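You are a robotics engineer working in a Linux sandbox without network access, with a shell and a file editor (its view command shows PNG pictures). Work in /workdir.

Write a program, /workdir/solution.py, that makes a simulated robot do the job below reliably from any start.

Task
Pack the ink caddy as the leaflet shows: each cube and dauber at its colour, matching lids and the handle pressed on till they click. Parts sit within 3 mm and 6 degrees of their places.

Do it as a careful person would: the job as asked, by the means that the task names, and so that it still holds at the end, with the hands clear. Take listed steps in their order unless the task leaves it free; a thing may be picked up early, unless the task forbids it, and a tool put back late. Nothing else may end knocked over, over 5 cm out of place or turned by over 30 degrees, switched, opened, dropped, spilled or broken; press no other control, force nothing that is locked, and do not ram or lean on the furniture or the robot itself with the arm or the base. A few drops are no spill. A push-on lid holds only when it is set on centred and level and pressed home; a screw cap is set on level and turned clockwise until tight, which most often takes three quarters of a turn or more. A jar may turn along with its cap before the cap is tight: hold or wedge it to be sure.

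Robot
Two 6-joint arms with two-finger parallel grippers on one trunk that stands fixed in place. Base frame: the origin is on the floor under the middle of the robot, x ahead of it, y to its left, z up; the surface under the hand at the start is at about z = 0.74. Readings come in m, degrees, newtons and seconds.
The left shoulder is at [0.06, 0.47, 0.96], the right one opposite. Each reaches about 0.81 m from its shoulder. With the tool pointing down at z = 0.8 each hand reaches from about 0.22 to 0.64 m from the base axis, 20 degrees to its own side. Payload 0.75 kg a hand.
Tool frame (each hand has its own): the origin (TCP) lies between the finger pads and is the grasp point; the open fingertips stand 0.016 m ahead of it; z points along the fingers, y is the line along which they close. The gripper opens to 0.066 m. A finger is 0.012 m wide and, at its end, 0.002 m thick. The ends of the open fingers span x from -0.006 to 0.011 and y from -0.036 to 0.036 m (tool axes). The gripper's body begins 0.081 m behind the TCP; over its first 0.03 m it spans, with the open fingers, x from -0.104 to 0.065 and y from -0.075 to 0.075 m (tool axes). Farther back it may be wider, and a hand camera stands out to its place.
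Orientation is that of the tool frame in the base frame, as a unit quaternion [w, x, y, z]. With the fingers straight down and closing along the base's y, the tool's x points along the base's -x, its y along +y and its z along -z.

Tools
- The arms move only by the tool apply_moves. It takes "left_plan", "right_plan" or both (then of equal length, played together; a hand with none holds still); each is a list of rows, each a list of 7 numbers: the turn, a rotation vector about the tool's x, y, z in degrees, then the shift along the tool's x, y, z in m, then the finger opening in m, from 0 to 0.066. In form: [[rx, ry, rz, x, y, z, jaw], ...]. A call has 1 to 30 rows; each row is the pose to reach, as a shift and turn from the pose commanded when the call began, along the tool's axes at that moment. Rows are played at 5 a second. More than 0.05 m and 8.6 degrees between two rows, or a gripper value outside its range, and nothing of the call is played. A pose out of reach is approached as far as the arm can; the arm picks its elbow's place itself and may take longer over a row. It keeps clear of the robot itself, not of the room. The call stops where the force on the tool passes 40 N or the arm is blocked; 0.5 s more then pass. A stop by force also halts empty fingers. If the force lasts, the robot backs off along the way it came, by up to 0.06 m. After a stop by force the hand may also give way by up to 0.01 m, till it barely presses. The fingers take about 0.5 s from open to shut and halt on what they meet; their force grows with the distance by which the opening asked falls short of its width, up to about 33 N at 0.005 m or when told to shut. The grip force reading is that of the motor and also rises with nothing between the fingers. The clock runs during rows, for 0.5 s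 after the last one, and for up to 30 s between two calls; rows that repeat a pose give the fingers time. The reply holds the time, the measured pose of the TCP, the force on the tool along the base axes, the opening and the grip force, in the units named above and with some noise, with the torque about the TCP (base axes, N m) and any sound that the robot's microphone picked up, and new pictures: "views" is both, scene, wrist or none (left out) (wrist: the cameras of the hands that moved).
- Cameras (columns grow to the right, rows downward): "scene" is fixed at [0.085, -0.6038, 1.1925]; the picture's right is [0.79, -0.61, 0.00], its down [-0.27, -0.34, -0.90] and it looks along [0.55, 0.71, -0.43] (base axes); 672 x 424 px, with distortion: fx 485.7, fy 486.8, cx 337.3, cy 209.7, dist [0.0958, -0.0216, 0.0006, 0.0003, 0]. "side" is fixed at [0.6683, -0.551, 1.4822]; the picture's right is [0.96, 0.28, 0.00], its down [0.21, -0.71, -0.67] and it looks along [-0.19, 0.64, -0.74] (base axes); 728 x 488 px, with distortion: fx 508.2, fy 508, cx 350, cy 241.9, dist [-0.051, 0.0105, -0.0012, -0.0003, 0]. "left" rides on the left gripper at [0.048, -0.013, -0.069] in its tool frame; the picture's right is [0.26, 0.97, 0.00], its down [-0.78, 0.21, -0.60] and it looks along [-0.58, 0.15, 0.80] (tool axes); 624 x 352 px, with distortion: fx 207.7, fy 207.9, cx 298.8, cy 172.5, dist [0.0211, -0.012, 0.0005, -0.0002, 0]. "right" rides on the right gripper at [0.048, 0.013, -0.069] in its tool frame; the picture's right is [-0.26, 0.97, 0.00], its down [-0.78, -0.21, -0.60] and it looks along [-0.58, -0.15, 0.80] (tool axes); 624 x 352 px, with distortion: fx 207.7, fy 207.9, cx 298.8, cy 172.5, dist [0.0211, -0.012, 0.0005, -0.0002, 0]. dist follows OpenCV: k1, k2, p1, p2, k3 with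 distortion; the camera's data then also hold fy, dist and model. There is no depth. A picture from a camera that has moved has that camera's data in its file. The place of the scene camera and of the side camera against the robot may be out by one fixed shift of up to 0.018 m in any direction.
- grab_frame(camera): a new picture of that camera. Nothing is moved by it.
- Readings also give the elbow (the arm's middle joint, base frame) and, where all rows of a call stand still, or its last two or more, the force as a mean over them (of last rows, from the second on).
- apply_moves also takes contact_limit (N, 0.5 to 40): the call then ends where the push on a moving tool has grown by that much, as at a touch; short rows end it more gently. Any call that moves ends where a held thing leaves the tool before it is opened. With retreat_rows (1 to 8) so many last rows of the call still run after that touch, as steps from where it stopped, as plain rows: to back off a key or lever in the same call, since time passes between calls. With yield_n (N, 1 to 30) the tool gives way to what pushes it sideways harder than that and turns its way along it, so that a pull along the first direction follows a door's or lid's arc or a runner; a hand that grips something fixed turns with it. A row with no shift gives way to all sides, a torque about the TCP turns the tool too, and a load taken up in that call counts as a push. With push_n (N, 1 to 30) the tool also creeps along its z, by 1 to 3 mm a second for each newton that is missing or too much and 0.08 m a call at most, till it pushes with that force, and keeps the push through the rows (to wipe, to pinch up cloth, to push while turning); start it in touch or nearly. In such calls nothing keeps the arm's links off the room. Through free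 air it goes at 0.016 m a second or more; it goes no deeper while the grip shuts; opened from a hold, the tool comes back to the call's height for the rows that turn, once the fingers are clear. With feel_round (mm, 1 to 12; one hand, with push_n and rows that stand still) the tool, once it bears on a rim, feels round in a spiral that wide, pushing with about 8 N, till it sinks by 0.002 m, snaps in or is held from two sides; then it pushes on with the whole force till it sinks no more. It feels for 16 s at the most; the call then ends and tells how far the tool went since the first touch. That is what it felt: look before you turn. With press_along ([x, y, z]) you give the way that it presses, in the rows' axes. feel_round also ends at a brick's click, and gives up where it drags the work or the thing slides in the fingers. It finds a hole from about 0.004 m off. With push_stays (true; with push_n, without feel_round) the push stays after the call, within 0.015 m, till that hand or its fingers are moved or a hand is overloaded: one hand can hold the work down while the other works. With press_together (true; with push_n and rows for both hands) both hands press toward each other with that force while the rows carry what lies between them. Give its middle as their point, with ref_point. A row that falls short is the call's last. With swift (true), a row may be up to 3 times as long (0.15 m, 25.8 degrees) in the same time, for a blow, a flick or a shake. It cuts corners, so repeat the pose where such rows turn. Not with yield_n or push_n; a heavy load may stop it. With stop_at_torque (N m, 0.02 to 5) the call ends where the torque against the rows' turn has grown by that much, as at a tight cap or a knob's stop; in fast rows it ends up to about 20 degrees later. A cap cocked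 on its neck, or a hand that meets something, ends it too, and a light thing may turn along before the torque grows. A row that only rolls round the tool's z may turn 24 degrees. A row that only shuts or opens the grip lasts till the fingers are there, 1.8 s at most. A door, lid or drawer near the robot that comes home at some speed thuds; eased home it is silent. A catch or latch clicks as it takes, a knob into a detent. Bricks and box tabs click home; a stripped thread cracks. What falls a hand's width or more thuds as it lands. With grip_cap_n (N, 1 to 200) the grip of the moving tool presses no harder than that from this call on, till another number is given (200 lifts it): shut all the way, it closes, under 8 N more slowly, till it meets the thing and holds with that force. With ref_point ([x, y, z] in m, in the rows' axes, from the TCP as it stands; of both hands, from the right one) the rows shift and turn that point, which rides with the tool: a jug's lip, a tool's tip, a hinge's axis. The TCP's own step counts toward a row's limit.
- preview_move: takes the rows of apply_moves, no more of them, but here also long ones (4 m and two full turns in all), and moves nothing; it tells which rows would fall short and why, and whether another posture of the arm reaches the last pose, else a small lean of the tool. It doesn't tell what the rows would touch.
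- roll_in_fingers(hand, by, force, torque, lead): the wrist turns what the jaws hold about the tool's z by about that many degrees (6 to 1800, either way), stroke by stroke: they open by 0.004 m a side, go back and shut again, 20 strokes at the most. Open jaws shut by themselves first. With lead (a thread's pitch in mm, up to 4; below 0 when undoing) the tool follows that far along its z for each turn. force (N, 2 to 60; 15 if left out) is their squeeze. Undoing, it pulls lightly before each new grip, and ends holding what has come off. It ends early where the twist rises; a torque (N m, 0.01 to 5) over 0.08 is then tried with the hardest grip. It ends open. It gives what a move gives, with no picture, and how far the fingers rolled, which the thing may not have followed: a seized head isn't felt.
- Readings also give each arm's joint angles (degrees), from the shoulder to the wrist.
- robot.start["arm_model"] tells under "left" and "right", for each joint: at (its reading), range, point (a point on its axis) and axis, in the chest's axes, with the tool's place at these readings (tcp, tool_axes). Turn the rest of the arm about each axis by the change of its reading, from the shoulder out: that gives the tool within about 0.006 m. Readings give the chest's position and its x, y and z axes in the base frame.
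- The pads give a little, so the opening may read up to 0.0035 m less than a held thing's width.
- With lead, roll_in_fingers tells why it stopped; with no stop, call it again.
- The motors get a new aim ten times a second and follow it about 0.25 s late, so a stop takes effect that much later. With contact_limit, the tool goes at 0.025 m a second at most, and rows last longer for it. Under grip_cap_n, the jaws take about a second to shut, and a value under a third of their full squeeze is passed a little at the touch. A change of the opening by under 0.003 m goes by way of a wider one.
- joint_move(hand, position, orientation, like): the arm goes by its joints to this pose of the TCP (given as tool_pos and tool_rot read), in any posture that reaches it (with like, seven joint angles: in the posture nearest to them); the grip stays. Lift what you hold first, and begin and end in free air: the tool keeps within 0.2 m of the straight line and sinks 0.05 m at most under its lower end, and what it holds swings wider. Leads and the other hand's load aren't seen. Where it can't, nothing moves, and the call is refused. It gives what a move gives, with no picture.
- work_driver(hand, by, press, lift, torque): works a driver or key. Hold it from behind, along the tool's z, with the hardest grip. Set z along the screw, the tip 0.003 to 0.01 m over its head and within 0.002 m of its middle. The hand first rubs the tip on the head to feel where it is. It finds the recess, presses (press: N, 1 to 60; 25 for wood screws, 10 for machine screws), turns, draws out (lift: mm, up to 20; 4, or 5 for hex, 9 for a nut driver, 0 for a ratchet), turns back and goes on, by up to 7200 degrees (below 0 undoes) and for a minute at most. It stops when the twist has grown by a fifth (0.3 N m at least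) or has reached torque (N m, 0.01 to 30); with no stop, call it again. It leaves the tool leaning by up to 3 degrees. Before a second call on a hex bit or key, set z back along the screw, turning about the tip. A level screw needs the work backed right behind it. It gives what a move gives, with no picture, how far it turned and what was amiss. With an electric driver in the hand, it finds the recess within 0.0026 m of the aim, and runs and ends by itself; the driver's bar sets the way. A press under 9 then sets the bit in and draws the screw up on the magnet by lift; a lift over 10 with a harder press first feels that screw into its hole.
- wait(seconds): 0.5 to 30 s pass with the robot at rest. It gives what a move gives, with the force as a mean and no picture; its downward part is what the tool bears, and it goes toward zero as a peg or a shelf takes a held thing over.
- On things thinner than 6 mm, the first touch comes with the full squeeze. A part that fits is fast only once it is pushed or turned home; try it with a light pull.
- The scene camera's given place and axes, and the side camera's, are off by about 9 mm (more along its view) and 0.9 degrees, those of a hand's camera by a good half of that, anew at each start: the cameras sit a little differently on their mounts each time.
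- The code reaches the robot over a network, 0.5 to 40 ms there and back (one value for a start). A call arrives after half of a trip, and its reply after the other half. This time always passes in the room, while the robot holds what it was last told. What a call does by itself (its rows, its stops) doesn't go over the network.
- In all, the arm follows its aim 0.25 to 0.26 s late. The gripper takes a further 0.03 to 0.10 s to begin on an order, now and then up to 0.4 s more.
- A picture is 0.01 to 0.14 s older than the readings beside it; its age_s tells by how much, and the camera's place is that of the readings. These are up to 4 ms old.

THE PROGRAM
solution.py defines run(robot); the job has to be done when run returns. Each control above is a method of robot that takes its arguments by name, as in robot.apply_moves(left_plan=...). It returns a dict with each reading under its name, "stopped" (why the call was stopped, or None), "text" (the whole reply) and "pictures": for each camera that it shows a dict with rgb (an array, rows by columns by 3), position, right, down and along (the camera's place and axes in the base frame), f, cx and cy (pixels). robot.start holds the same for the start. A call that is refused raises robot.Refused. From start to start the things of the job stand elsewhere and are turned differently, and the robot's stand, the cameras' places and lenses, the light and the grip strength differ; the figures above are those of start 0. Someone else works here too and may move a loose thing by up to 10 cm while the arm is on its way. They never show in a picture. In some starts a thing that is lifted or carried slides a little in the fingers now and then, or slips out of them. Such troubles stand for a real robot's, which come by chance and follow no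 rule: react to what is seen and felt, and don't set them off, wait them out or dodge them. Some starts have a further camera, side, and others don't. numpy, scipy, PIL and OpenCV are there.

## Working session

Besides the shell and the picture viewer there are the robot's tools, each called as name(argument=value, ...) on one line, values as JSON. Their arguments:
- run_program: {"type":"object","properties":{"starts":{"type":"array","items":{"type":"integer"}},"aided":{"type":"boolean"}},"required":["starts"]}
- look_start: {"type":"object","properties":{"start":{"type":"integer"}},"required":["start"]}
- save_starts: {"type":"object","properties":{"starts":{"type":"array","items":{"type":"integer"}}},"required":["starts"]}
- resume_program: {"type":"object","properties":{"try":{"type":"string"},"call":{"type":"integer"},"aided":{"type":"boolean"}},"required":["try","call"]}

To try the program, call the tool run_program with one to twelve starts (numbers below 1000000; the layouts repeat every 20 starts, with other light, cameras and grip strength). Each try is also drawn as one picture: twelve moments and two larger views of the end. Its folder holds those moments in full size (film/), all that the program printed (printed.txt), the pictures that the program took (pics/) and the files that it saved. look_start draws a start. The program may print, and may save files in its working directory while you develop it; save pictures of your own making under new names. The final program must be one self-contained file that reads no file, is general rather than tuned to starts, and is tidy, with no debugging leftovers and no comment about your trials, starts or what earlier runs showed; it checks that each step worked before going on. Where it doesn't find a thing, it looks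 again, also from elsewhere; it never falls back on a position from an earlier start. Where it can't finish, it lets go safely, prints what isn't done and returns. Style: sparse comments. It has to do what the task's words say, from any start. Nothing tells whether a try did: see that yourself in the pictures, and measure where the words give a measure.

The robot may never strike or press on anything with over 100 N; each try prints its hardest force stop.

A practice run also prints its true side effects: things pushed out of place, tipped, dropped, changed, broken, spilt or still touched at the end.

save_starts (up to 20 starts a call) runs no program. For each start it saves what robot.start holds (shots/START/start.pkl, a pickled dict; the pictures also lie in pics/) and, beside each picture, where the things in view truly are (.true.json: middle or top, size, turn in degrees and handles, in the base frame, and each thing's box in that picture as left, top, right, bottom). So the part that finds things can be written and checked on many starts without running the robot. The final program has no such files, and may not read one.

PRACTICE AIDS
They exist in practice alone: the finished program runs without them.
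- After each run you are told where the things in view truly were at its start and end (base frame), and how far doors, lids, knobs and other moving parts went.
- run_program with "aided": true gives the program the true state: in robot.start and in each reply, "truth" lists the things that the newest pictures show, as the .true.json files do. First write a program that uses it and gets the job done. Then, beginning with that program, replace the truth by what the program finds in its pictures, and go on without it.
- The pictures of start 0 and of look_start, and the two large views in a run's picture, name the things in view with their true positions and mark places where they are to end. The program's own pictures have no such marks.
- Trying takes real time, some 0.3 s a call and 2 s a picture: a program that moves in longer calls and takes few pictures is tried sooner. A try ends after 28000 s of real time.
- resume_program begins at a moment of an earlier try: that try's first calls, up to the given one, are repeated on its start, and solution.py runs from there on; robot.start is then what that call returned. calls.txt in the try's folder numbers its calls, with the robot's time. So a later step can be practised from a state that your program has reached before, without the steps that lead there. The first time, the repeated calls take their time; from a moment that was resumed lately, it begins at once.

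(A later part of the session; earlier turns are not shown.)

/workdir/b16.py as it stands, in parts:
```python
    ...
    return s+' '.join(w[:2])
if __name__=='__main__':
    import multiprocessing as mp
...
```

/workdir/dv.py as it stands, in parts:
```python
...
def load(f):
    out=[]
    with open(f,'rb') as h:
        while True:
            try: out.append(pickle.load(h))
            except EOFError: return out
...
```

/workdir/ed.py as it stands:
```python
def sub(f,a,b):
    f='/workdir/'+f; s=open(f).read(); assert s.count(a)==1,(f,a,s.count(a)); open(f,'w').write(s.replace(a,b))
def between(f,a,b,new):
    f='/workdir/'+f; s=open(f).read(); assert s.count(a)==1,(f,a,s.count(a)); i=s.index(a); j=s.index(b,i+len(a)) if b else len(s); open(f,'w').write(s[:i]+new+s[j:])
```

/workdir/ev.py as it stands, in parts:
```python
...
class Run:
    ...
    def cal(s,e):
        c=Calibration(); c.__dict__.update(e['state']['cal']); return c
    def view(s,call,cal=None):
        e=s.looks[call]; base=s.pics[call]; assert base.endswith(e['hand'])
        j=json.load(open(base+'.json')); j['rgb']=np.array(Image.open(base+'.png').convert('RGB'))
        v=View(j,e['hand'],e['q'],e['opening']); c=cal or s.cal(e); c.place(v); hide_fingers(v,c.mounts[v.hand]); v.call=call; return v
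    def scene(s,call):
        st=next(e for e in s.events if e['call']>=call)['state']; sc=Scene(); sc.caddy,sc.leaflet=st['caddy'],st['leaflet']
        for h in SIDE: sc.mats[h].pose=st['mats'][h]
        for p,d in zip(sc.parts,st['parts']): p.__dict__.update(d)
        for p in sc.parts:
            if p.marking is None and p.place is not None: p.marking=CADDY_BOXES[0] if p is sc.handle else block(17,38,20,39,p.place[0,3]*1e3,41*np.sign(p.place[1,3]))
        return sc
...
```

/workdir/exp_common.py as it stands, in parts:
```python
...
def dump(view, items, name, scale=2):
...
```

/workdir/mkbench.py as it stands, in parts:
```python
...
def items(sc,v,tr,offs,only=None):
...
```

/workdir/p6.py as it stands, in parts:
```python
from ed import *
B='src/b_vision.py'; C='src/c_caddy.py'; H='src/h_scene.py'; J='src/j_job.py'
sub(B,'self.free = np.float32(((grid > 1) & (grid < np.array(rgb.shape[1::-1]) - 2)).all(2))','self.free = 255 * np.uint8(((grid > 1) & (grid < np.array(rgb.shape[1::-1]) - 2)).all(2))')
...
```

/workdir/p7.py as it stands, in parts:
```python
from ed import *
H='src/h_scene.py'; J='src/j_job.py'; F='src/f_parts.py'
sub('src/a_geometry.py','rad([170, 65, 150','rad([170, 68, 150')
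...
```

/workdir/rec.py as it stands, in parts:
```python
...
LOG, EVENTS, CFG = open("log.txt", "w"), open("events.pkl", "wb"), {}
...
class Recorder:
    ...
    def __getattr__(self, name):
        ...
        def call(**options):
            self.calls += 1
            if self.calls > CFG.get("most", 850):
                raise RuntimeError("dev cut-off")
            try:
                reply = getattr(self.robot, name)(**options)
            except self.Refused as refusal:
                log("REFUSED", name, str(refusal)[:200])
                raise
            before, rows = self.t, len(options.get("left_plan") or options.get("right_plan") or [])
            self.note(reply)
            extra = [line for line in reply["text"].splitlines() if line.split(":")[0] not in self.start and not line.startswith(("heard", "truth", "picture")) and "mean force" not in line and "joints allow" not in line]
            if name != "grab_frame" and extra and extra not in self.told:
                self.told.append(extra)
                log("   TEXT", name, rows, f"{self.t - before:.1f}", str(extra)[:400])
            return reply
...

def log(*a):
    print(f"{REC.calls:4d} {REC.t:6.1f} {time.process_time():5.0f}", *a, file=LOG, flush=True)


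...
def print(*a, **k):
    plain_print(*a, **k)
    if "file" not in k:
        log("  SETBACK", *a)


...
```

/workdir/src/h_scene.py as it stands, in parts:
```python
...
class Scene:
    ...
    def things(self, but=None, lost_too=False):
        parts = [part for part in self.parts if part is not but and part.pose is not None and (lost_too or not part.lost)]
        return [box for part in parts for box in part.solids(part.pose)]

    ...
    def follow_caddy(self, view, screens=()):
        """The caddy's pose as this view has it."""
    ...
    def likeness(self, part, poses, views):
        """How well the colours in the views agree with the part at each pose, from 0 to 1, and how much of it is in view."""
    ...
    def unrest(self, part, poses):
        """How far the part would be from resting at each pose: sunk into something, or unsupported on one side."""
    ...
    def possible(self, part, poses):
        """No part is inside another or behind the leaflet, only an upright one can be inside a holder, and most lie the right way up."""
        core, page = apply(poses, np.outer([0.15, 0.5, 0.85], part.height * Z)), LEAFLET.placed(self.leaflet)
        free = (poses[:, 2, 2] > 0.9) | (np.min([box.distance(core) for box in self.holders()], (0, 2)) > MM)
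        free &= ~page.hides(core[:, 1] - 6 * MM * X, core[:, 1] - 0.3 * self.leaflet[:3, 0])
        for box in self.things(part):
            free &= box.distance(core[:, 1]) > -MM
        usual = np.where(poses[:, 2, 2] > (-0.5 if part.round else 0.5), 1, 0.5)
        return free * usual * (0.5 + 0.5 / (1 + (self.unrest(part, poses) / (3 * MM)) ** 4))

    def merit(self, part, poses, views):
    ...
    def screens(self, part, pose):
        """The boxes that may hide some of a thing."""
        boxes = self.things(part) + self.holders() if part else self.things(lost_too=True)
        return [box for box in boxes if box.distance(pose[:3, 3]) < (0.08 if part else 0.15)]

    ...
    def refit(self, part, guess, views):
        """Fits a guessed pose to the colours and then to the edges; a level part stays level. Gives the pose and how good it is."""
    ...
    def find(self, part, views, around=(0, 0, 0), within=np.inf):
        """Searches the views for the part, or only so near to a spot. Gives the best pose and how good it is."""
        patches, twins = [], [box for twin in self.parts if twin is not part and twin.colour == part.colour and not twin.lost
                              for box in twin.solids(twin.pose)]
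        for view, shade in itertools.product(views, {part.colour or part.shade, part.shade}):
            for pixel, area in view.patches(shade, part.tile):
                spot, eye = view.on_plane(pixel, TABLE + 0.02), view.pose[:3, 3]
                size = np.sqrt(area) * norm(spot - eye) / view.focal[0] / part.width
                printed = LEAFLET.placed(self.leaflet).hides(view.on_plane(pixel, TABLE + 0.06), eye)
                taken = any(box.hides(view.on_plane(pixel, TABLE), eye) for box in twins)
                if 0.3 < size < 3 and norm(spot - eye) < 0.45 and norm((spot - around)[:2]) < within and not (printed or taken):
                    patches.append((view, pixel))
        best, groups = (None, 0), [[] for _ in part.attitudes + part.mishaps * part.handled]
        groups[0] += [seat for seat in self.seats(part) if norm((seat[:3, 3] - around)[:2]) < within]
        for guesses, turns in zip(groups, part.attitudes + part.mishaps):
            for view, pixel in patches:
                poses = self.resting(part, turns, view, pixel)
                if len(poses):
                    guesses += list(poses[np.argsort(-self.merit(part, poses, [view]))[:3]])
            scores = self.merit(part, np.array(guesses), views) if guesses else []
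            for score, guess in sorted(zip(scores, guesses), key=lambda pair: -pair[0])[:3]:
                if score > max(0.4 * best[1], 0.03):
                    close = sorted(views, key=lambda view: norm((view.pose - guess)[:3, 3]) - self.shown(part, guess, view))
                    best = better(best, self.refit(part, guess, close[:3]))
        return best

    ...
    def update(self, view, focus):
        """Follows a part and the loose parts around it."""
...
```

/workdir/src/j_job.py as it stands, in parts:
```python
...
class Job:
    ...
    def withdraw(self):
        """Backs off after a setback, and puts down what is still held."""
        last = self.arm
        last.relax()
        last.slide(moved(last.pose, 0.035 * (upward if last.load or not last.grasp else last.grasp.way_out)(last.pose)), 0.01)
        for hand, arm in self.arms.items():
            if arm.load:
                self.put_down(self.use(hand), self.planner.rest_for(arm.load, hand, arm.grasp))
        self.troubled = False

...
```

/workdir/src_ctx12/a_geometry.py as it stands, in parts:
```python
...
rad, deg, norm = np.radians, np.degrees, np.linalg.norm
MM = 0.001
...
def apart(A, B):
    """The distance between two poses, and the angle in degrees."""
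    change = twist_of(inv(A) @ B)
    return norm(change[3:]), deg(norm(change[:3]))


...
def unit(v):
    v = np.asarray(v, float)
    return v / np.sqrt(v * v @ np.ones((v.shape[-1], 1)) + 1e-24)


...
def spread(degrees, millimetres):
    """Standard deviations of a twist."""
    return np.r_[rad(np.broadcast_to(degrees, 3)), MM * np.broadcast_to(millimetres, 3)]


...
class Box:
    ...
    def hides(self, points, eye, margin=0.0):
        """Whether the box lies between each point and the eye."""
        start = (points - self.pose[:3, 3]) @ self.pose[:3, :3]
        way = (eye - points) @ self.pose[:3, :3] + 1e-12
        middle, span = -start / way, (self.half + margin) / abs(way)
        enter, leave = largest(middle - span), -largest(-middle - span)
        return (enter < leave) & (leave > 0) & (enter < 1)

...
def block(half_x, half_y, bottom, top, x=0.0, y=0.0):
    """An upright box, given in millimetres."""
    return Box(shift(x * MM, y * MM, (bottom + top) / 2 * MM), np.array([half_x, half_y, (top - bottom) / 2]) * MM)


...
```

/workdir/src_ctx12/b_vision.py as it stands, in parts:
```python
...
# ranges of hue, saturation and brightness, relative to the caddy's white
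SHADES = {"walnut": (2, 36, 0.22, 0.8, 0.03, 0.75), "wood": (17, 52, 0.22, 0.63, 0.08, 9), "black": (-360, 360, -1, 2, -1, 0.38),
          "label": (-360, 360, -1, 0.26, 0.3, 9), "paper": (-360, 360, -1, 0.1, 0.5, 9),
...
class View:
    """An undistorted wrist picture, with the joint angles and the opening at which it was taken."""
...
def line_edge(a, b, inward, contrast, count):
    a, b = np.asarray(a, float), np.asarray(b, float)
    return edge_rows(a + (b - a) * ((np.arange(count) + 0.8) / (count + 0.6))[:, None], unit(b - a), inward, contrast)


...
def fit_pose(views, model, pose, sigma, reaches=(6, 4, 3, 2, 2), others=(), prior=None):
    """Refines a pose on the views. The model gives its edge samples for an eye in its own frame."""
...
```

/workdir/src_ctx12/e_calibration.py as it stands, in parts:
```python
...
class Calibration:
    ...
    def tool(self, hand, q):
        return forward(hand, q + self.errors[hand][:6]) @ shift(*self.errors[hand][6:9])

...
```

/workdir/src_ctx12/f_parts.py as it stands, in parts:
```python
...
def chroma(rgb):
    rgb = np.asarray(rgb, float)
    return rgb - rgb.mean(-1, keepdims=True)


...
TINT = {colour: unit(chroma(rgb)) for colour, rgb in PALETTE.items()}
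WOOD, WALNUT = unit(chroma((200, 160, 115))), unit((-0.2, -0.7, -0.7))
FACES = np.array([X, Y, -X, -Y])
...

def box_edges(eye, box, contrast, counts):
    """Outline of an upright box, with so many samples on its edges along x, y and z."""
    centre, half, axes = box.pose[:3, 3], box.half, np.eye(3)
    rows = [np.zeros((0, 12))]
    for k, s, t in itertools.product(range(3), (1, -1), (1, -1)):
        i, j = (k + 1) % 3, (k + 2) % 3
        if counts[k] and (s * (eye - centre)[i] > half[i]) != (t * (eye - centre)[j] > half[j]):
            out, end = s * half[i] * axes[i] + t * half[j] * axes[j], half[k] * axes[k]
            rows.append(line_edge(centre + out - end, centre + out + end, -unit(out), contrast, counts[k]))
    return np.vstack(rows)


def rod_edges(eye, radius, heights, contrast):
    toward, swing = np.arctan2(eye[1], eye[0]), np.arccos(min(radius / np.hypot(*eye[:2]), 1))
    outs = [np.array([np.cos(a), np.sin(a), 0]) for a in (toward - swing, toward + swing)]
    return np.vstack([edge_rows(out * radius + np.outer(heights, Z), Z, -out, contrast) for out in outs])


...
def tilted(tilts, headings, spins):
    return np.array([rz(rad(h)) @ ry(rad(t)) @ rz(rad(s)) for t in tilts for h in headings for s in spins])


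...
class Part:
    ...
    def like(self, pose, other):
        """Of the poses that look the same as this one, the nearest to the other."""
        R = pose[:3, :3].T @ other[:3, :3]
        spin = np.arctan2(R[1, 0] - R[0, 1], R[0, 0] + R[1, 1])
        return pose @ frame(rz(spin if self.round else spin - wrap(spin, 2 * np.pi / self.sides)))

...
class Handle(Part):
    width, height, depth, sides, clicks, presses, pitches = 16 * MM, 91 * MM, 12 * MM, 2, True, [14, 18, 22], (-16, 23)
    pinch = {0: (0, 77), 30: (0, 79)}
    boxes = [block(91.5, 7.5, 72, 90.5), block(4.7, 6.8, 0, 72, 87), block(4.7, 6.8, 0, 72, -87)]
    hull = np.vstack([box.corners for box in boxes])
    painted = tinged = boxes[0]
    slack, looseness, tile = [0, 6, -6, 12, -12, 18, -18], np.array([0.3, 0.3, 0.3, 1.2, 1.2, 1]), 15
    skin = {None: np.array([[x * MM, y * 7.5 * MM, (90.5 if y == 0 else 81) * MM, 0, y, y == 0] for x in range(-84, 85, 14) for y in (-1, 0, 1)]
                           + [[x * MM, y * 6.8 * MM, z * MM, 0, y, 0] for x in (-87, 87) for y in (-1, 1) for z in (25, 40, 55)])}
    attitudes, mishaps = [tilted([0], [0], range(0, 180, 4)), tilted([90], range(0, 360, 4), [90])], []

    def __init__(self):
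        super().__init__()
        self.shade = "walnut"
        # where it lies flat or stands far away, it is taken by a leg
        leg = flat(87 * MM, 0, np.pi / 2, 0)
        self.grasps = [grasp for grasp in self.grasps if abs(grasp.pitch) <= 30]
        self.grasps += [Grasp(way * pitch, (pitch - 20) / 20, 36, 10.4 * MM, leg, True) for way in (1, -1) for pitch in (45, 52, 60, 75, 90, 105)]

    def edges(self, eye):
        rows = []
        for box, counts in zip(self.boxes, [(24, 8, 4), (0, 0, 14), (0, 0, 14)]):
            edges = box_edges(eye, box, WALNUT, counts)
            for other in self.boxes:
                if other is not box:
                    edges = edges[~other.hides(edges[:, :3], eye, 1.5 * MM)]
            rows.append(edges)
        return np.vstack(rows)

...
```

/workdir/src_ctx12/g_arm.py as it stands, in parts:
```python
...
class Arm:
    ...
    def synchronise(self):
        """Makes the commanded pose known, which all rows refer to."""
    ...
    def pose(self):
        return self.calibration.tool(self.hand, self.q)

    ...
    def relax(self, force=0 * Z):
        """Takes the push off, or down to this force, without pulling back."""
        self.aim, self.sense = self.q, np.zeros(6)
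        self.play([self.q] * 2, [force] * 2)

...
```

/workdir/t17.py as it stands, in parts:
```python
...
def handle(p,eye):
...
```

View /workdir/v/a.png

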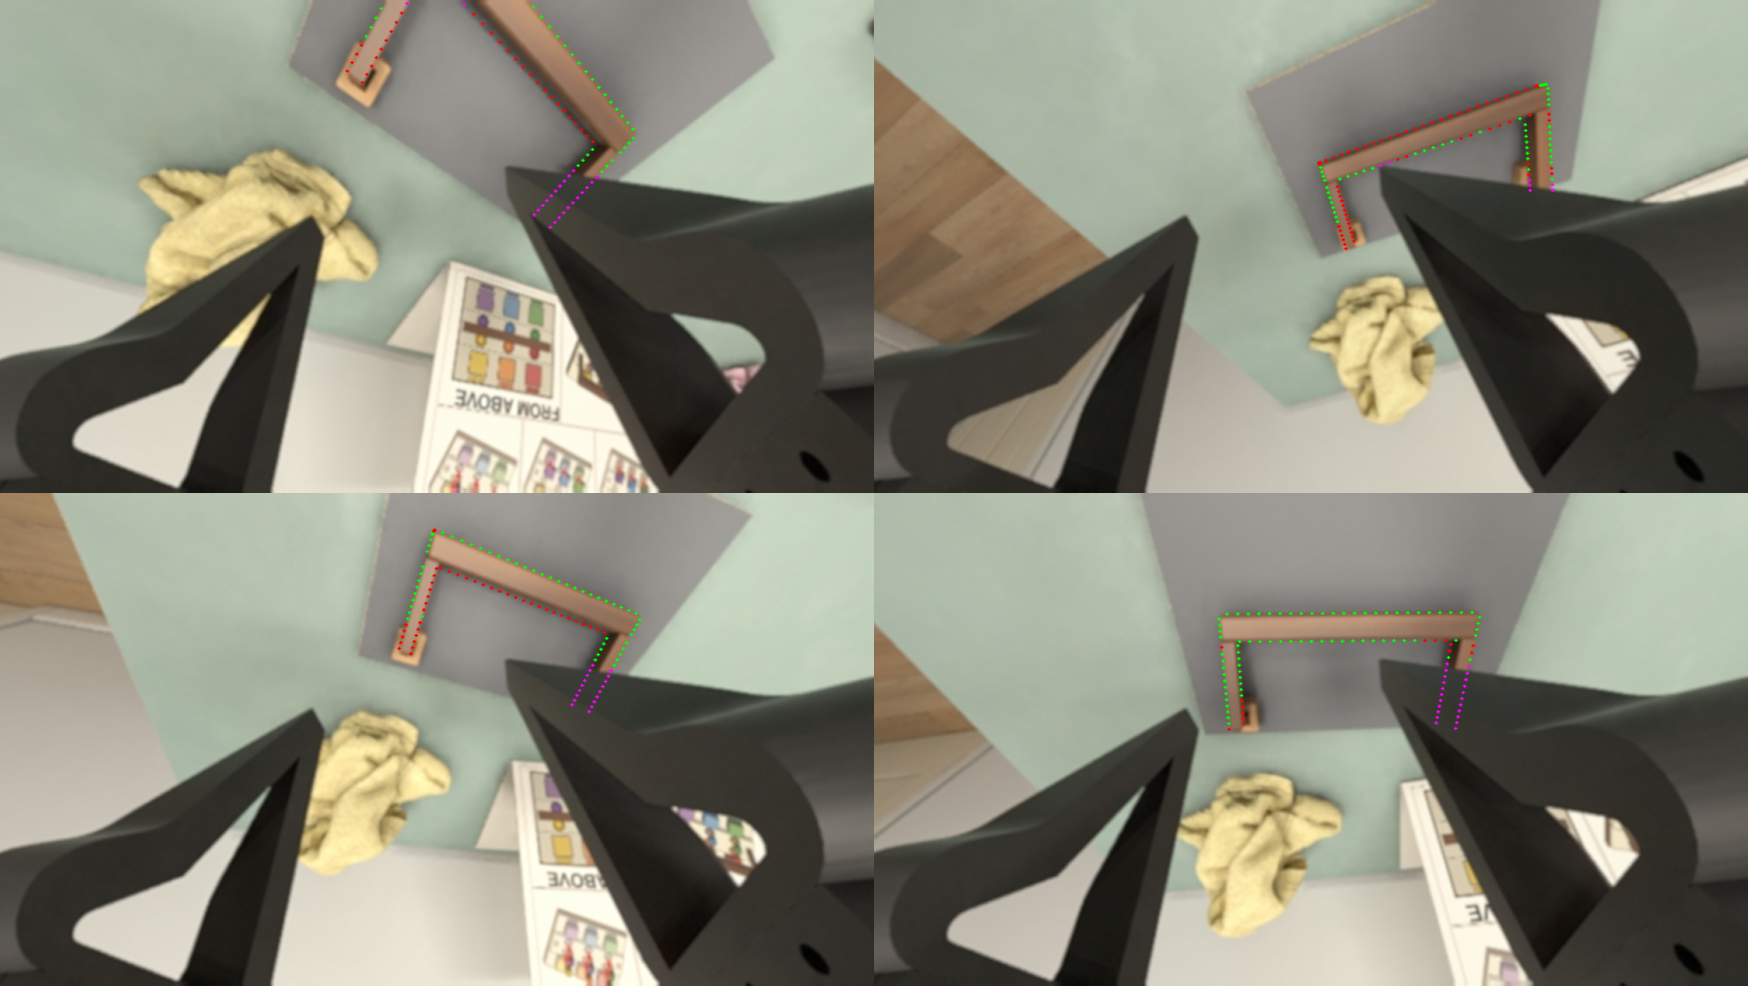

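```bash
cd /workdir && export OMP_NUM_THREADS=1 && python - <<'E'
from ed import *
between('src/f_parts.py','def box_edges(eye, box, contrast, counts):','def rod_edges','''def box_edges(eye, box, contrast, counts, corner):
    """Outline of an upright box with rounded edges, with so many samples on those along x, y and z."""
    centre, half, axes = box.pose[:3, 3], box.half - corner, np.eye(3)
    rows = [np.zeros((0, 12))]
    for k, s, t in itertools.product(range(3), (1, -1), (1, -1)):
        i, j = (k + 1) % 3, (k + 2) % 3
        if counts[k] and (s * (eye - centre)[i] > half[i]) != (t * (eye - centre)[j] > half[j]):
            middle, end = centre + s * half[i] * axes[i] + t * half[j] * axes[j], half[k] * axes[k]
            aside = unit(np.cross(end, eye - middle))
            aside *= np.sign(aside @ (middle - centre))
            rows.append(line_edge(middle + corner * aside - end, middle + corner * aside + end, -aside, contrast, counts[k]))
    return np.vstack(rows)


''')
sub('src/f_parts.py','edges = box_edges(eye, box, WALNUT, counts)','edges = box_edges(eye, box, WALNUT, counts, 0)')
E
cat > h1.py <<'E'
# collects handle views with a good starting pose
from ev import *
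out=[]
for f in sorted(os.listdir('runs')):
    if f[:3] not in ('028','033') or f=='033_start65': continue
    r=Run(f); adv=[e['call'] for e in r.events if e['kind']=='advance' and e['part']=='handle']
    cs=[e for e in r.events if e['kind']=='look' and e['call']>adv[-1]]
    picks=[e for e in cs if e['by']=='pick']; hov=[e for e in cs if e['by']=='hover'][:2]; ins=[e for e in cs if e['by']=='behold'][:1]
    for e,kind in zip(picks,('far','near')):
        nxt=next(x for x in r.events if x['call']>e['call']) 
        sc=r.scene(e['call']); v=r.view(e['call']); pose,_=sc.refit(sc.handle,sc.handle.pose,[v]); out.append((kind,f,v,pose,sc.screens(sc.handle,pose)))
    for e in hov:
        sc=r.scene(e['call']); h=sc.handle; v=r.view(e['call']); hand=[k for k,a in e['state']['arms'].items() if a['load']][0]; a=e['state']['arms'][hand]
        T=r.cal(e).tool(hand,a['q'])@a['hold']
        fit=fit_pose([v],h.edges,T,spread(2,4),(8,6,4,3,2,2)); out.append(('own' if hand==v.hand else 'obs',f,v,fit.pose,sc.things(h)))
    for e in ins:
        sc=r.scene(e['call']); v=r.view(e['call']); c=sc.follow_caddy(v); out.append(('insp',f,v,c@sc.handle.place,sc.screens(sc.handle,c)))
r=Run('033_start65'); T=pickle.load(open('h65b.pkl','rb'))
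for c in (495,499,503,505,509,513,515,497,491,493): out.append(('fallen',c,r.view(c),T,[]))
data=[]
for k,f,v,T,s in out:
    v.rgb=np.float16(v.rgb); data.append((k,f,v.__dict__,T,[(b.pose,b.half) for b in s]))
pickle.dump(data,open('hviews.pkl','wb')); print(len(data))
E
python h1.py && cat > h2.py <<'E'
from ev import *
data=[]
for k,f,d,T,s in pickle.load(open('hviews.pkl','rb')):
    v=View.__new__(View); v.__dict__.update(d); v.rgb=np.float32(v.rgb); data.append((k,f,v,T,[Box(*b) for b in s]))
KINDS=['far','near','own','obs','insp','fallen']
def model(c,bar=(91.5,7.5,72,90.5),rb=0,leg=(4.7,6.8),rl=0):
    boxes=[block(*bar),block(*leg,0,bar[2],87),block(*leg,0,bar[2],-87)]
    def edges(eye):
        rows=[]
        for box,counts,r in zip(boxes,[(24,8,4),(0,0,14),(0,0,14)],(rb,rl,rl)):
            e=box_edges(eye,box,c,counts,r*MM)
            for o in boxes:
                if o is not box: e=e[~o.hides(e[:,:3],eye,1.5*MM)]
            rows.append(e)
        return np.vstack(rows)
    return edges
def score(m,name=''):
    res={k:[] for k in KINDS}
    for k,f,v,T,s in data: res[k].append(fit_pose([v],m,T,spread(1,1.5),(3,2,2),s).share)
    print(f"{name:44s}",' '.join(f"{k} {np.mean(res[k]):.2f}/{np.min(res[k]):.2f}" for k in KINDS),flush=True)
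    return np.mean([np.mean(x) for x in res.values()])
if __name__=='__main__':
    for n,c in (('old',WALNUT),('chroma',unit(chroma((150,100,75)))),('rg',unit((1,-.6,-.6))),('rg2',unit((1,-.8,-.6))),('rg3',unit((.7,-.8,-.6))),('rg4',unit((.3,-.7,-.7)))):
        score(model(c),n); score(model(c,(91.5,8,71.5,91),3,(4.8,6.9),1),n+' round')
E
python h2.py
```

```text
125
old                                          far 0.75/0.58 near 0.84/0.77 own 0.88/0.53 obs 0.68/0.55 insp 0.69/0.50 fallen 0.53/0.34
old round                                    far 0.74/0.62 near 0.78/0.66 own 0.87/0.53 obs 0.67/0.51 insp 0.72/0.66 fallen 0.54/0.35
chroma                                       far 0.85/0.66 near 0.78/0.61 own 0.70/0.24 obs 0.59/0.40 insp 0.58/0.43 fallen 0.52/0.43
chroma round                                 far 0.68/0.54 near 0.65/0.57 own 0.65/0.00 obs 0.60/0.39 insp 0.58/0.45 fallen 0.52/0.43
rg                                           far 0.86/0.74 near 0.84/0.72 own 0.84/0.44 obs 0.67/0.52 insp 0.67/0.53 fallen 0.55/0.44
rg round                                     far 0.73/0.62 near 0.73/0.60 own 0.81/0.41 obs 0.67/0.47 insp 0.68/0.58 fallen 0.54/0.43
rg2                                          far 0.84/0.72 near 0.85/0.77 own 0.86/0.51 obs 0.68/0.51 insp 0.68/0.43 fallen 0.57/0.43
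rg2 round                                    far 0.75/0.60 near 0.76/0.64 own 0.84/0.48 obs 0.67/0.49 insp 0.70/0.60 fallen 0.55/0.43
rg3                                          far 0.81/0.66 near 0.85/0.77 own 0.87/0.54 obs 0.68/0.52 insp 0.69/0.48 fallen 0.58/0.46
rg3 round                                    far 0.76/0.63 near 0.77/0.66 own 0.87/0.52 obs 0.67/0.51 insp 0.71/0.65 fallen 0.57/0.40
rg4                                          far 0.77/0.61 near 0.84/0.77 own 0.88/0.53 obs 0.68/0.56 insp 0.69/0.49 fallen 0.56/0.43
rg4 round                                    far 0.75/0.64 near 0.78/0.66 own 0.88/0.53 obs 0.67/0.54 insp 0.71/0.58 fallen 0.57/0.38
```

```bash
cd /workdir && export OMP_NUM_THREADS=1 && cat > h3.py <<'E'
from h2 import *
import io,contextlib
c=unit((.85,-.8,-.6))
p=dict(L=91.5,w=7.5,lo=72,hi=90.5,rb=0,lx=4.7,ly=6.8,rl=0)
def mk(p): return model(c,(p['L'],p['w'],p['lo'],p['hi']),p['rb'],(p['lx'],p['ly']),p['rl'])
def quiet(p):
    with contextlib.redirect_stdout(io.StringIO()): return score(mk(p))
for start in (p,dict(p,rb=3,w=7.5)):
    p=dict(start); best=quiet(p)
    for rnd in range(2):
        for k,st in dict(w=.4,lo=.7,hi=.5,rb=1,lx=.3,ly=.4,rl=1,L=.5).items():
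            for d in (st,-st):
                while p[k]+d>=0 and (s:=quiet(dict(p,**{k:p[k]+d})))>best+.001: best=s; p[k]+=d
    score(mk(p),str({k:round(v,1) for k,v in p.items()}))
E
time python h3.py
```

```text
{'L': 91.0, 'w': 7.5, 'lo': 74.8, 'hi': 90.5, 'rb': 0, 'lx': 5.0, 'ly': 6.8, 'rl': 0} far 0.83/0.70 near 0.86/0.78 own 0.87/0.55 obs 0.81/0.52 insp 0.79/0.66 fallen 0.60/0.39
{'L': 92.0, 'w': 7.9, 'lo': 72.7, 'hi': 90.5, 'rb': 3, 'lx': 4.7, 'ly': 7.2, 'rl': 0} far 0.81/0.69 near 0.84/0.77 own 0.86/0.50 obs 0.82/0.50 insp 0.83/0.73 fallen 0.69/0.57
real	3m14.143s
user	3m10.477s
sys	0m0.494s
```

```bash
cd /workdir && export OMP_NUM_THREADS=1 && python - <<'E'
from ed import *
sub('src/f_parts.py','WOOD, WALNUT = unit(chroma((200, 160, 115))), unit((-0.2, -0.7, -0.7))','WOOD, WALNUT = unit(chroma((200, 160, 115))), unit((0.85, -0.8, -0.6))')
sub('src/f_parts.py','boxes = [block(91.5, 7.5, 72, 90.5), block(4.7, 6.8, 0, 72, 87), block(4.7, 6.8, 0, 72, -87)]','boxes = [block(92, 7.9, 72.7, 90.5), block(4.7, 7.2, 0, 72.7, 87), block(4.7, 7.2, 0, 72.7, -87)]')
sub('src/f_parts.py','''        for box, counts in zip(self.boxes, [(24, 8, 4), (0, 0, 14), (0, 0, 14)]):
            edges = box_edges(eye, box, WALNUT, counts, 0)''','''        for box, counts, corner in zip(self.boxes, [(24, 8, 4), (0, 0, 14), (0, 0, 14)], (3 * MM, 0, 0)):
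            edges = box_edges(eye, box, WALNUT, counts, corner)''')
sub('src/f_parts.py','''    attitudes, mishaps = [tilted([0], [0], range(0, 180, 4)), tilted([90], range(0, 360, 4), [90])], []
''','''    attitudes = [tilted([0], [0], range(0, 180, 4)), tilted([90], range(0, 360, 4), [90])]
    mishaps = [tilted([tilt], range(0, 360, 4), [90]) for tilt in (105, 75, 50)]
''')
sub('src/b_vision.py','"walnut": (2, 36, 0.22, 0.8, 0.03, 0.75)','"walnut": (2, 36, 0.16, 0.8, 0.03, 0.88)')
E
cat > z8.py <<'E'
from ev import *
r=Run('033_start65'); ims=[]; T=pickle.load(open('h65b.pkl','rb'))
for c in [c for c in r.looks if 489<c<530 or 544<c<570]:
    v=r.view(c); sc=r.scene(c); h=sc.handle
    t=time.time(); pose,score=sc.find(h,[v]); t=time.time()-t
    p2,s2=sc.refit(h,T,[v])
    print(c,v.hand,v.tool[:3,3]*1e3,f"find {score:.2f}",None if pose is None else np.round(np.array(apart(T,h.like(pose,T)))*[1e3,1]),f"{t:.1f}s | true {s2:.2f}",np.round(np.array(apart(T,p2))*[1e3,1]),np.array(sc.likeness(h,p2[None],[v]))[:,0],sc.possible(h,p2[None]))
E
python z8.py
```

```text
491 right [ 339.54 -403.13  942.77] find 0.50 [6. 4.] 5.1s | true 0.50 [6. 3.] [0.75 1.  ] [0.5]
493 right [ 328.37 -345.2   944.06] find 0.24 [4. 2.] 8.3s | true 0.19 [4. 3.] [0.85 0.5 ] [0.28]
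495 right [ 593.91 -324.38  902.68] find 0.26 [58. 57.] 6.1s | true 0.18 [1. 1.] [0.61 0.62] [0.37]
497 right [ 344.94 -534.83  948.33] find 0.35 [9. 3.] 22.3s | true 0.27 [4. 3.] [0.48 0.6 ] [0.43]
499 right [ 454.54 -356.52  943.3 ] find 0.33 [4. 5.] 10.2s | true 0.35 [5. 4.] [0.93 1.  ] [0.3]
501 right [ 486.9  -541.99  945.19] find 0.32 [10.  4.] 22.2s | true 0.46 [4. 4.] [0.69 0.94] [0.5]
503 right [ 556.55 -360.25  944.4 ] find 0.39 [3. 3.] 7.6s | true 0.39 [3. 2.] [0.82 0.91] [0.48]
505 right [ 512.91 -304.82  906.89] find 0.46 [4. 5.] 5.9s | true 0.44 [4. 5.] [0.96 0.91] [0.45]
507 right [ 333.   -115.23  947.69] find 0.24 [32. 15.] 2.8s | true 0.36 [4. 3.] [0.78 0.51] [0.5]
509 right [ 593.52 -312.1   900.66] find 0.28 [ 88. 105.] 4.9s | true 0.22 [3. 3.] [0.61 0.61] [0.4]
511 right [ 448.61 -156.19  947.08] find 0.40 [4. 4.] 4.2s | true 0.28 [8. 7.] [0.92 1.  ] [0.25]
513 right [ 531.23 -166.86  934.87] find 0.37 [4. 4.] 6.5s | true 0.33 [4. 4.] [0.94 1.  ] [0.33]
515 right [ 494.45 -266.92  906.54] find 0.49 [2. 4.] 9.1s | true 0.43 [3. 4.] [0.95 1.  ] [0.37]
517 right [ 634.03 -289.09  928.37] find 0.02 [11. 81.] 2.1s | true 0.01 [3. 2.] [0.22 0.1 ] [0.27]
519 right [329.46 -33.3  948.24] find 0.10 [393. 106.] 3.9s | true 0.01 [8. 5.] [0.57 0.07] [0.25]
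522 left [493.86 101.04 936.28] find 0.17 [ 98. 104.] 6.1s | true 0.45 [5. 4.] [0.62 1.  ] [0.5]
524 left [316.1  170.2  945.76] find 0.07 [440. 147.] 2.8s | true 0.09 [4. 3.] [0.3 0.3] [0.5]
526 left [458.58 215.35 945.3 ] find 0.36 [543. 106.] 2.4s | true 0.00 [0. 0.] [0.12 0.  ] [0.29]
528 left [535.32 271.68 906.56] find 0.24 [581. 106.] 7.3s | true 0.00 [0. 0.] [0.12 0.  ] [0.29]
547 right [ 319.63 -387.13  944.71] find 0.14 [436. 125.] 5.2s | true 0.03 [3. 1.] [0.56 0.07] [0.39]
549 right [ 310.48 -348.67  945.16] find 0.40 [64. 53.] 9.8s | true 0.24 [5. 3.] [0.86 0.61] [0.27]
551 right [ 593.21 -323.17  903.25] find 0.23 [46. 48.] 4.7s | true 0.25 [3. 2.] [0.6  0.66] [0.45]
553 right [ 339.68 -505.39  946.95] find 0.07 [542. 112.] 13.7s | true 0.01 [17.  6.] [0.19 0.16] [0.38]
555 right [ 449.95 -344.76  944.59] find 0.24 [346. 125.] 7.4s | true 0.18 [6. 5.] [0.89 0.51] [0.28]
557 right [ 402.16 -560.33  906.66] find 0.20 [404. 125.] 21.3s | true 0.20 [3. 3.] [0.66 0.49] [0.3]
559 right [ 505.48 -494.75  945.01] find 0.04 [451.  91.] 13.2s | true 0.00 [0. 0.] [0.12 0.  ] [0.29]
561 right [ 539.61 -348.18  943.62] find 0.25 [1. 2.] 6.1s | true 0.23 [2. 3.] [0.91 0.63] [0.25]
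563 right [ 510.86 -292.64  908.09] find 0.35 [2. 4.] 8.3s | true 0.47 [2. 4.] [0.96 1.  ] [0.5]
565 right [ 319.27 -149.4   947.48] find 0.43 [5. 3.] 6.3s | true 0.43 [4. 2.] [0.83 0.66] [0.5]
567 right [ 456.33 -159.82  943.02] find 0.30 [81. 72.] 4.3s | true 0.27 [8. 7.] [0.93 0.96] [0.25]
569 right [ 537.26 -174.88  934.7 ] find 0.44 [3. 4.] 7.7s | true 0.40 [4. 4.] [0.95 1.  ] [0.41]
```

```bash
cd /workdir && export OMP_NUM_THREADS=1 && python - <<'E'
from ed import *
sub('src/h_scene.py','''        usual = np.where(poses[:, 2, 2] > (-0.5 if part.round else 0.5), 1, 0.5)
        return free * usual * (0.5 + 0.5 / (1 + (self.unrest(part, poses) / (3 * MM)) ** 4))
''','''        if part is self.handle:
            return free
        usual = np.where(poses[:, 2, 2] > (-0.5 if part.round else 0.5), 1, 0.5)
        return free * usual * (0.5 + 0.5 / (1 + (self.unrest(part, poses) / (3 * MM)) ** 4))
''')
sub('src/h_scene.py','''                if 0.3 < size < 3 and norm(spot - eye) < 0.45 and norm((spot - around)[:2]) < within and not (printed or taken):
''','''                near = norm(spot - eye) < 0.45 and abs(spot[1]) < 0.65 and norm((spot - around)[:2]) < within
                if near and 0.3 < size < 3 and not (printed or taken):
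''')
E
python z8.py | cut -c1-130
```

```text
491 right [ 339.54 -403.13  942.77] find 0.70 [6. 4.] 2.7s | true 0.70 [6. 3.] [0.75 1.  ] [ True]
493 right [ 328.37 -345.2   944.06] find 0.55 [25. 15.] 3.6s | true 0.47 [4. 3.] [0.85 0.5 ] [ True]
495 right [ 593.91 -324.38  902.68] find 0.37 [58. 57.] 2.9s | true 0.37 [1. 1.] [0.61 0.62] [ True]
497 right [ 344.94 -534.83  948.33] find 0.50 [9. 3.] 3.8s | true 0.51 [4. 3.] [0.48 0.6 ] [ True]
499 right [ 454.54 -356.52  943.3 ] find 0.64 [5. 4.] 4.0s | true 0.63 [5. 4.] [0.93 1.  ] [ True]
501 right [ 486.9  -541.99  945.19] find 0.54 [8. 4.] 3.8s | true 0.65 [4. 4.] [0.69 0.94] [ True]
503 right [ 556.55 -360.25  944.4 ] find 0.60 [ 2. 15.] 4.1s | true 0.57 [3. 2.] [0.82 0.91] [ True]
505 right [ 512.91 -304.82  906.89] find 0.66 [5. 5.] 4.2s | true 0.65 [4. 5.] [0.96 0.91] [ True]
507 right [ 333.   -115.23  947.69] find 0.53 [ 7. 12.] 2.4s | true 0.52 [4. 3.] [0.78 0.51] [ True]
509 right [ 593.52 -312.1   900.66] find 0.32 [24. 15.] 3.5s | true 0.39 [3. 3.] [0.61 0.61] [ True]
511 right [ 448.61 -156.19  947.08] find 0.59 [7. 6.] 2.8s | true 0.58 [8. 7.] [0.92 1.  ] [ True]
513 right [ 531.23 -166.86  934.87] find 0.58 [4. 4.] 4.7s | true 0.57 [4. 4.] [0.94 1.  ] [ True]
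515 right [ 494.45 -266.92  906.54] find 0.71 [4. 5.] 5.7s | true 0.70 [3. 4.] [0.95 1.  ] [ True]
517 right [ 634.03 -289.09  928.37] find 0.11 [172.  99.] 1.9s | true 0.04 [3. 2.] [0.22 0.1 ] [ True]
519 right [329.46 -33.3  948.24] find 0.08 [446. 153.] 2.6s | true 0.04 [8. 5.] [0.57 0.07] [ True]
522 left [493.86 101.04 936.28] find 0.36 [153. 120.] 3.3s | true 0.63 [5. 4.] [0.62 1.  ] [ True]
524 left [316.1  170.2  945.76] find 0.19 [440. 147.] 2.1s | true 0.18 [15.  7.] [0.32 0.31] [ True]
526 left [458.58 215.35 945.3 ] find 0.36 [543. 106.] 2.0s | true 0.00 [0. 0.] [0.12 0.  ] [ True]
528 left [535.32 271.68 906.56] find 0.27 [566.  65.] 3.5s | true 0.00 [0. 0.] [0.12 0.  ] [ True]
547 right [ 319.63 -387.13  944.71] find 0.17 [429. 110.] 1.7s | true 0.08 [3. 1.] [0.56 0.07] [ True]
549 right [ 310.48 -348.67  945.16] find 0.61 [24. 15.] 3.6s | true 0.54 [5. 3.] [0.86 0.61] [ True]
551 right [ 593.21 -323.17  903.25] find 0.33 [24. 15.] 3.1s | true 0.39 [3. 2.] [0.6  0.66] [ True]
553 right [ 339.68 -505.39  946.95] find 0.20 [508.  79.] 2.2s | true 0.04 [17.  6.] [0.19 0.16] [ True]
555 right [ 449.95 -344.76  944.59] find 0.36 [72. 68.] 3.4s | true 0.42 [6. 5.] [0.89 0.51] [ True]
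557 right [ 402.16 -560.33  906.66] find 0.62 [87. 67.] 3.0s | true 0.54 [3. 3.] [0.66 0.49] [ True]
559 right [ 505.48 -494.75  945.01] find 0.17 [451.  84.] 3.1s | true 0.00 [0. 0.] [0.12 0.  ] [ True]
561 right [ 539.61 -348.18  943.62] find 0.57 [ 6. 11.] 2.9s | true 0.53 [2. 3.] [0.91 0.63] [ True]
563 right [ 510.86 -292.64  908.09] find 0.67 [3. 6.] 3.6s | true 0.67 [2. 4.] [0.96 1.  ] [ True]
565 right [ 319.27 -149.4   947.48] find 0.64 [25. 15.] 3.7s | true 0.61 [4. 2.] [0.83 0.66] [ True]
567 right [ 456.33 -159.82  943.02] find 0.57 [21.  9.] 2.8s | true 0.57 [8. 7.] [0.93 0.96] [ True]
569 right [ 537.26 -174.88  934.7 ] find 0.63 [3. 4.] 3.7s | true 0.63 [4. 4.] [0.95 1.  ] [ True]
```

```bash
cd /workdir && python - <<'E'
from ed import *
sub('src/j_job.py','''        last = self.arm
        last.relax()
''','''        last, other = (self.arms[hand] for hand in self.hands)
        other.synchronise()
        other.relax()
        last.relax()
''')
sub('rec.py','''            try:
                reply = getattr(self.robot, name)(**options)
''','''            dropped = name == "apply_moves" and "drops" in CFG and inject(options)
            try:
                reply = getattr(self.robot, name)(**options)
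                if dropped:
                    reply["stopped"] = "injected drop"
''')
sub('rec.py','''def log(*a):
''','''def inject(options):
    global DICE, DUE
    hand = "left" if "left_plan" in options else "right"
    arm, rows = JOB.arms[hand], options[hand + "_plan"]
    if "DICE" not in globals():
        DICE = np.random.default_rng(int(abs(np.sum(REC.start["left_tool_pos"]) + np.sum(REC.start["left_contact_force"])) * 1e5) + CFG.get("seed", 0))
        DUE = CFG["drops"](DICE, JOB.scene)
        log("DROPS", DUE)
    if not arm.load or arm.jaw or str(arm.load) not in DUE:
        return False
    DUE[str(arm.load)] -= len(rows)
    if DUE[str(arm.load)] >= 0:
        return False
    k = len(rows) + DUE.pop(str(arm.load))
    rows = [list(row) for row in (rows + [rows[-1]] * 2)[max(0, k - 22) * 0:k + 2]]
    for row in rows[k:]:
        row[6] = arm.opening + 0.012
    rows = rows[:k + 2]
    REC.robot.apply_moves(**{hand + "_plan": rows[:30]}, views="none")
    options[hand + "_plan"] = [[0, 0, 0, 0, 0, 0, arm.opening + 0.012]] + [[0, 0, 0, 0, 0, 0.0, 0]] * 4
    log("INJECT", arm.load, "row", k, [f.name for f in traceback.extract_stack()[-9:-2] if f.name != "outer"])
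    return True


def log(*a):
''')
E
cat > cfg.py <<'E'
most=330
def drops(dice, scene): return {"handle": int(dice.integers(3, 75))}
def setup(job, g): job.scene.steps[:] = [[job.scene.handle]]
E
./mk.sh; awk '/advance handle 1 /{f=1} f' runs/033_start66/log.txt | cut -c1-160 | head -20; sed -n '/advance handle 1/,$p' runs/033_start66/log.txt | head -1; sed -n 445,462p runs/033_start66/calls.txt
```

```text
 437  842.8   124 advance handle 1 caddy [328.9   0.5]
 437  842.8   124   move handle right pitch 15.0 open 29 from [ 612.9 -280.1  794.5] tilt 0 lean 15 PACK lean 15
 439  848.5   126     update  [ 0.3 -1.   0.1][0.  0.  0.5]  []
 441  851.8   126     close 0.72 [ 0.7  0.2 -0.3][-0.2 -0.  -0.5] 
 443  855.2   126     work miss [ 0.7 -0.8 -1.2] [3.3, 0.4, 2.4]
 444  856.3   126     gripped 0.0148
 450  872.2   130     held 0.72 [0.2 0.3 3.4][-0.  -0.  -0.2]
 454  879.2   130     settled [1.  0.2 0.9]
 455  880.9   130     work [-0.6 -0.7  7.9][-0.3  0.1  0.1] [0.6, 0.7, 3.9]
 456  883.0   130    HEARD snap STOP None
 456  883.0   130     work [-0.1 -0.8 -1. ][-0.5 -0.   0.2] [3.2, 6.8, 14.0]
 459  887.0   130     packed handle 
 459  887.0   130 inspect
 463  906.4   130     not seated red lid False
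 463  906.4   131     not seated red dauber None
 463  906.4   131     not seated orange dauber None
 463  906.4   131     not seated yellow dauber None
 465  910.8   131     not seated red lid None
 465  910.8   131     seatfit red dauber 0.00 [0. 0. 0.][0. 0. 0.]
 465  910.8   131     not seated red dauber None
 437  842.8   124 advance handle 1 caddy [328.9   0.5]
445 858.0 s apply_moves
446 864.7 s apply_moves
447 871.3 s apply_moves
448 872.2 s apply_moves
449 872.2 s grab_frame
450 872.3 s grab_frame
451 876.5 s apply_moves
452 877.4 s apply_moves
453 878.3 s apply_moves
454 879.2 s apply_moves
455 880.9 s apply_moves
456 883.0 s apply_moves
457 884.2 s apply_moves
458 885.3 s apply_moves
459 887.0 s apply_moves
460 893.5 s apply_moves
461 900.0 s apply_moves
462 906.4 s apply_moves
```

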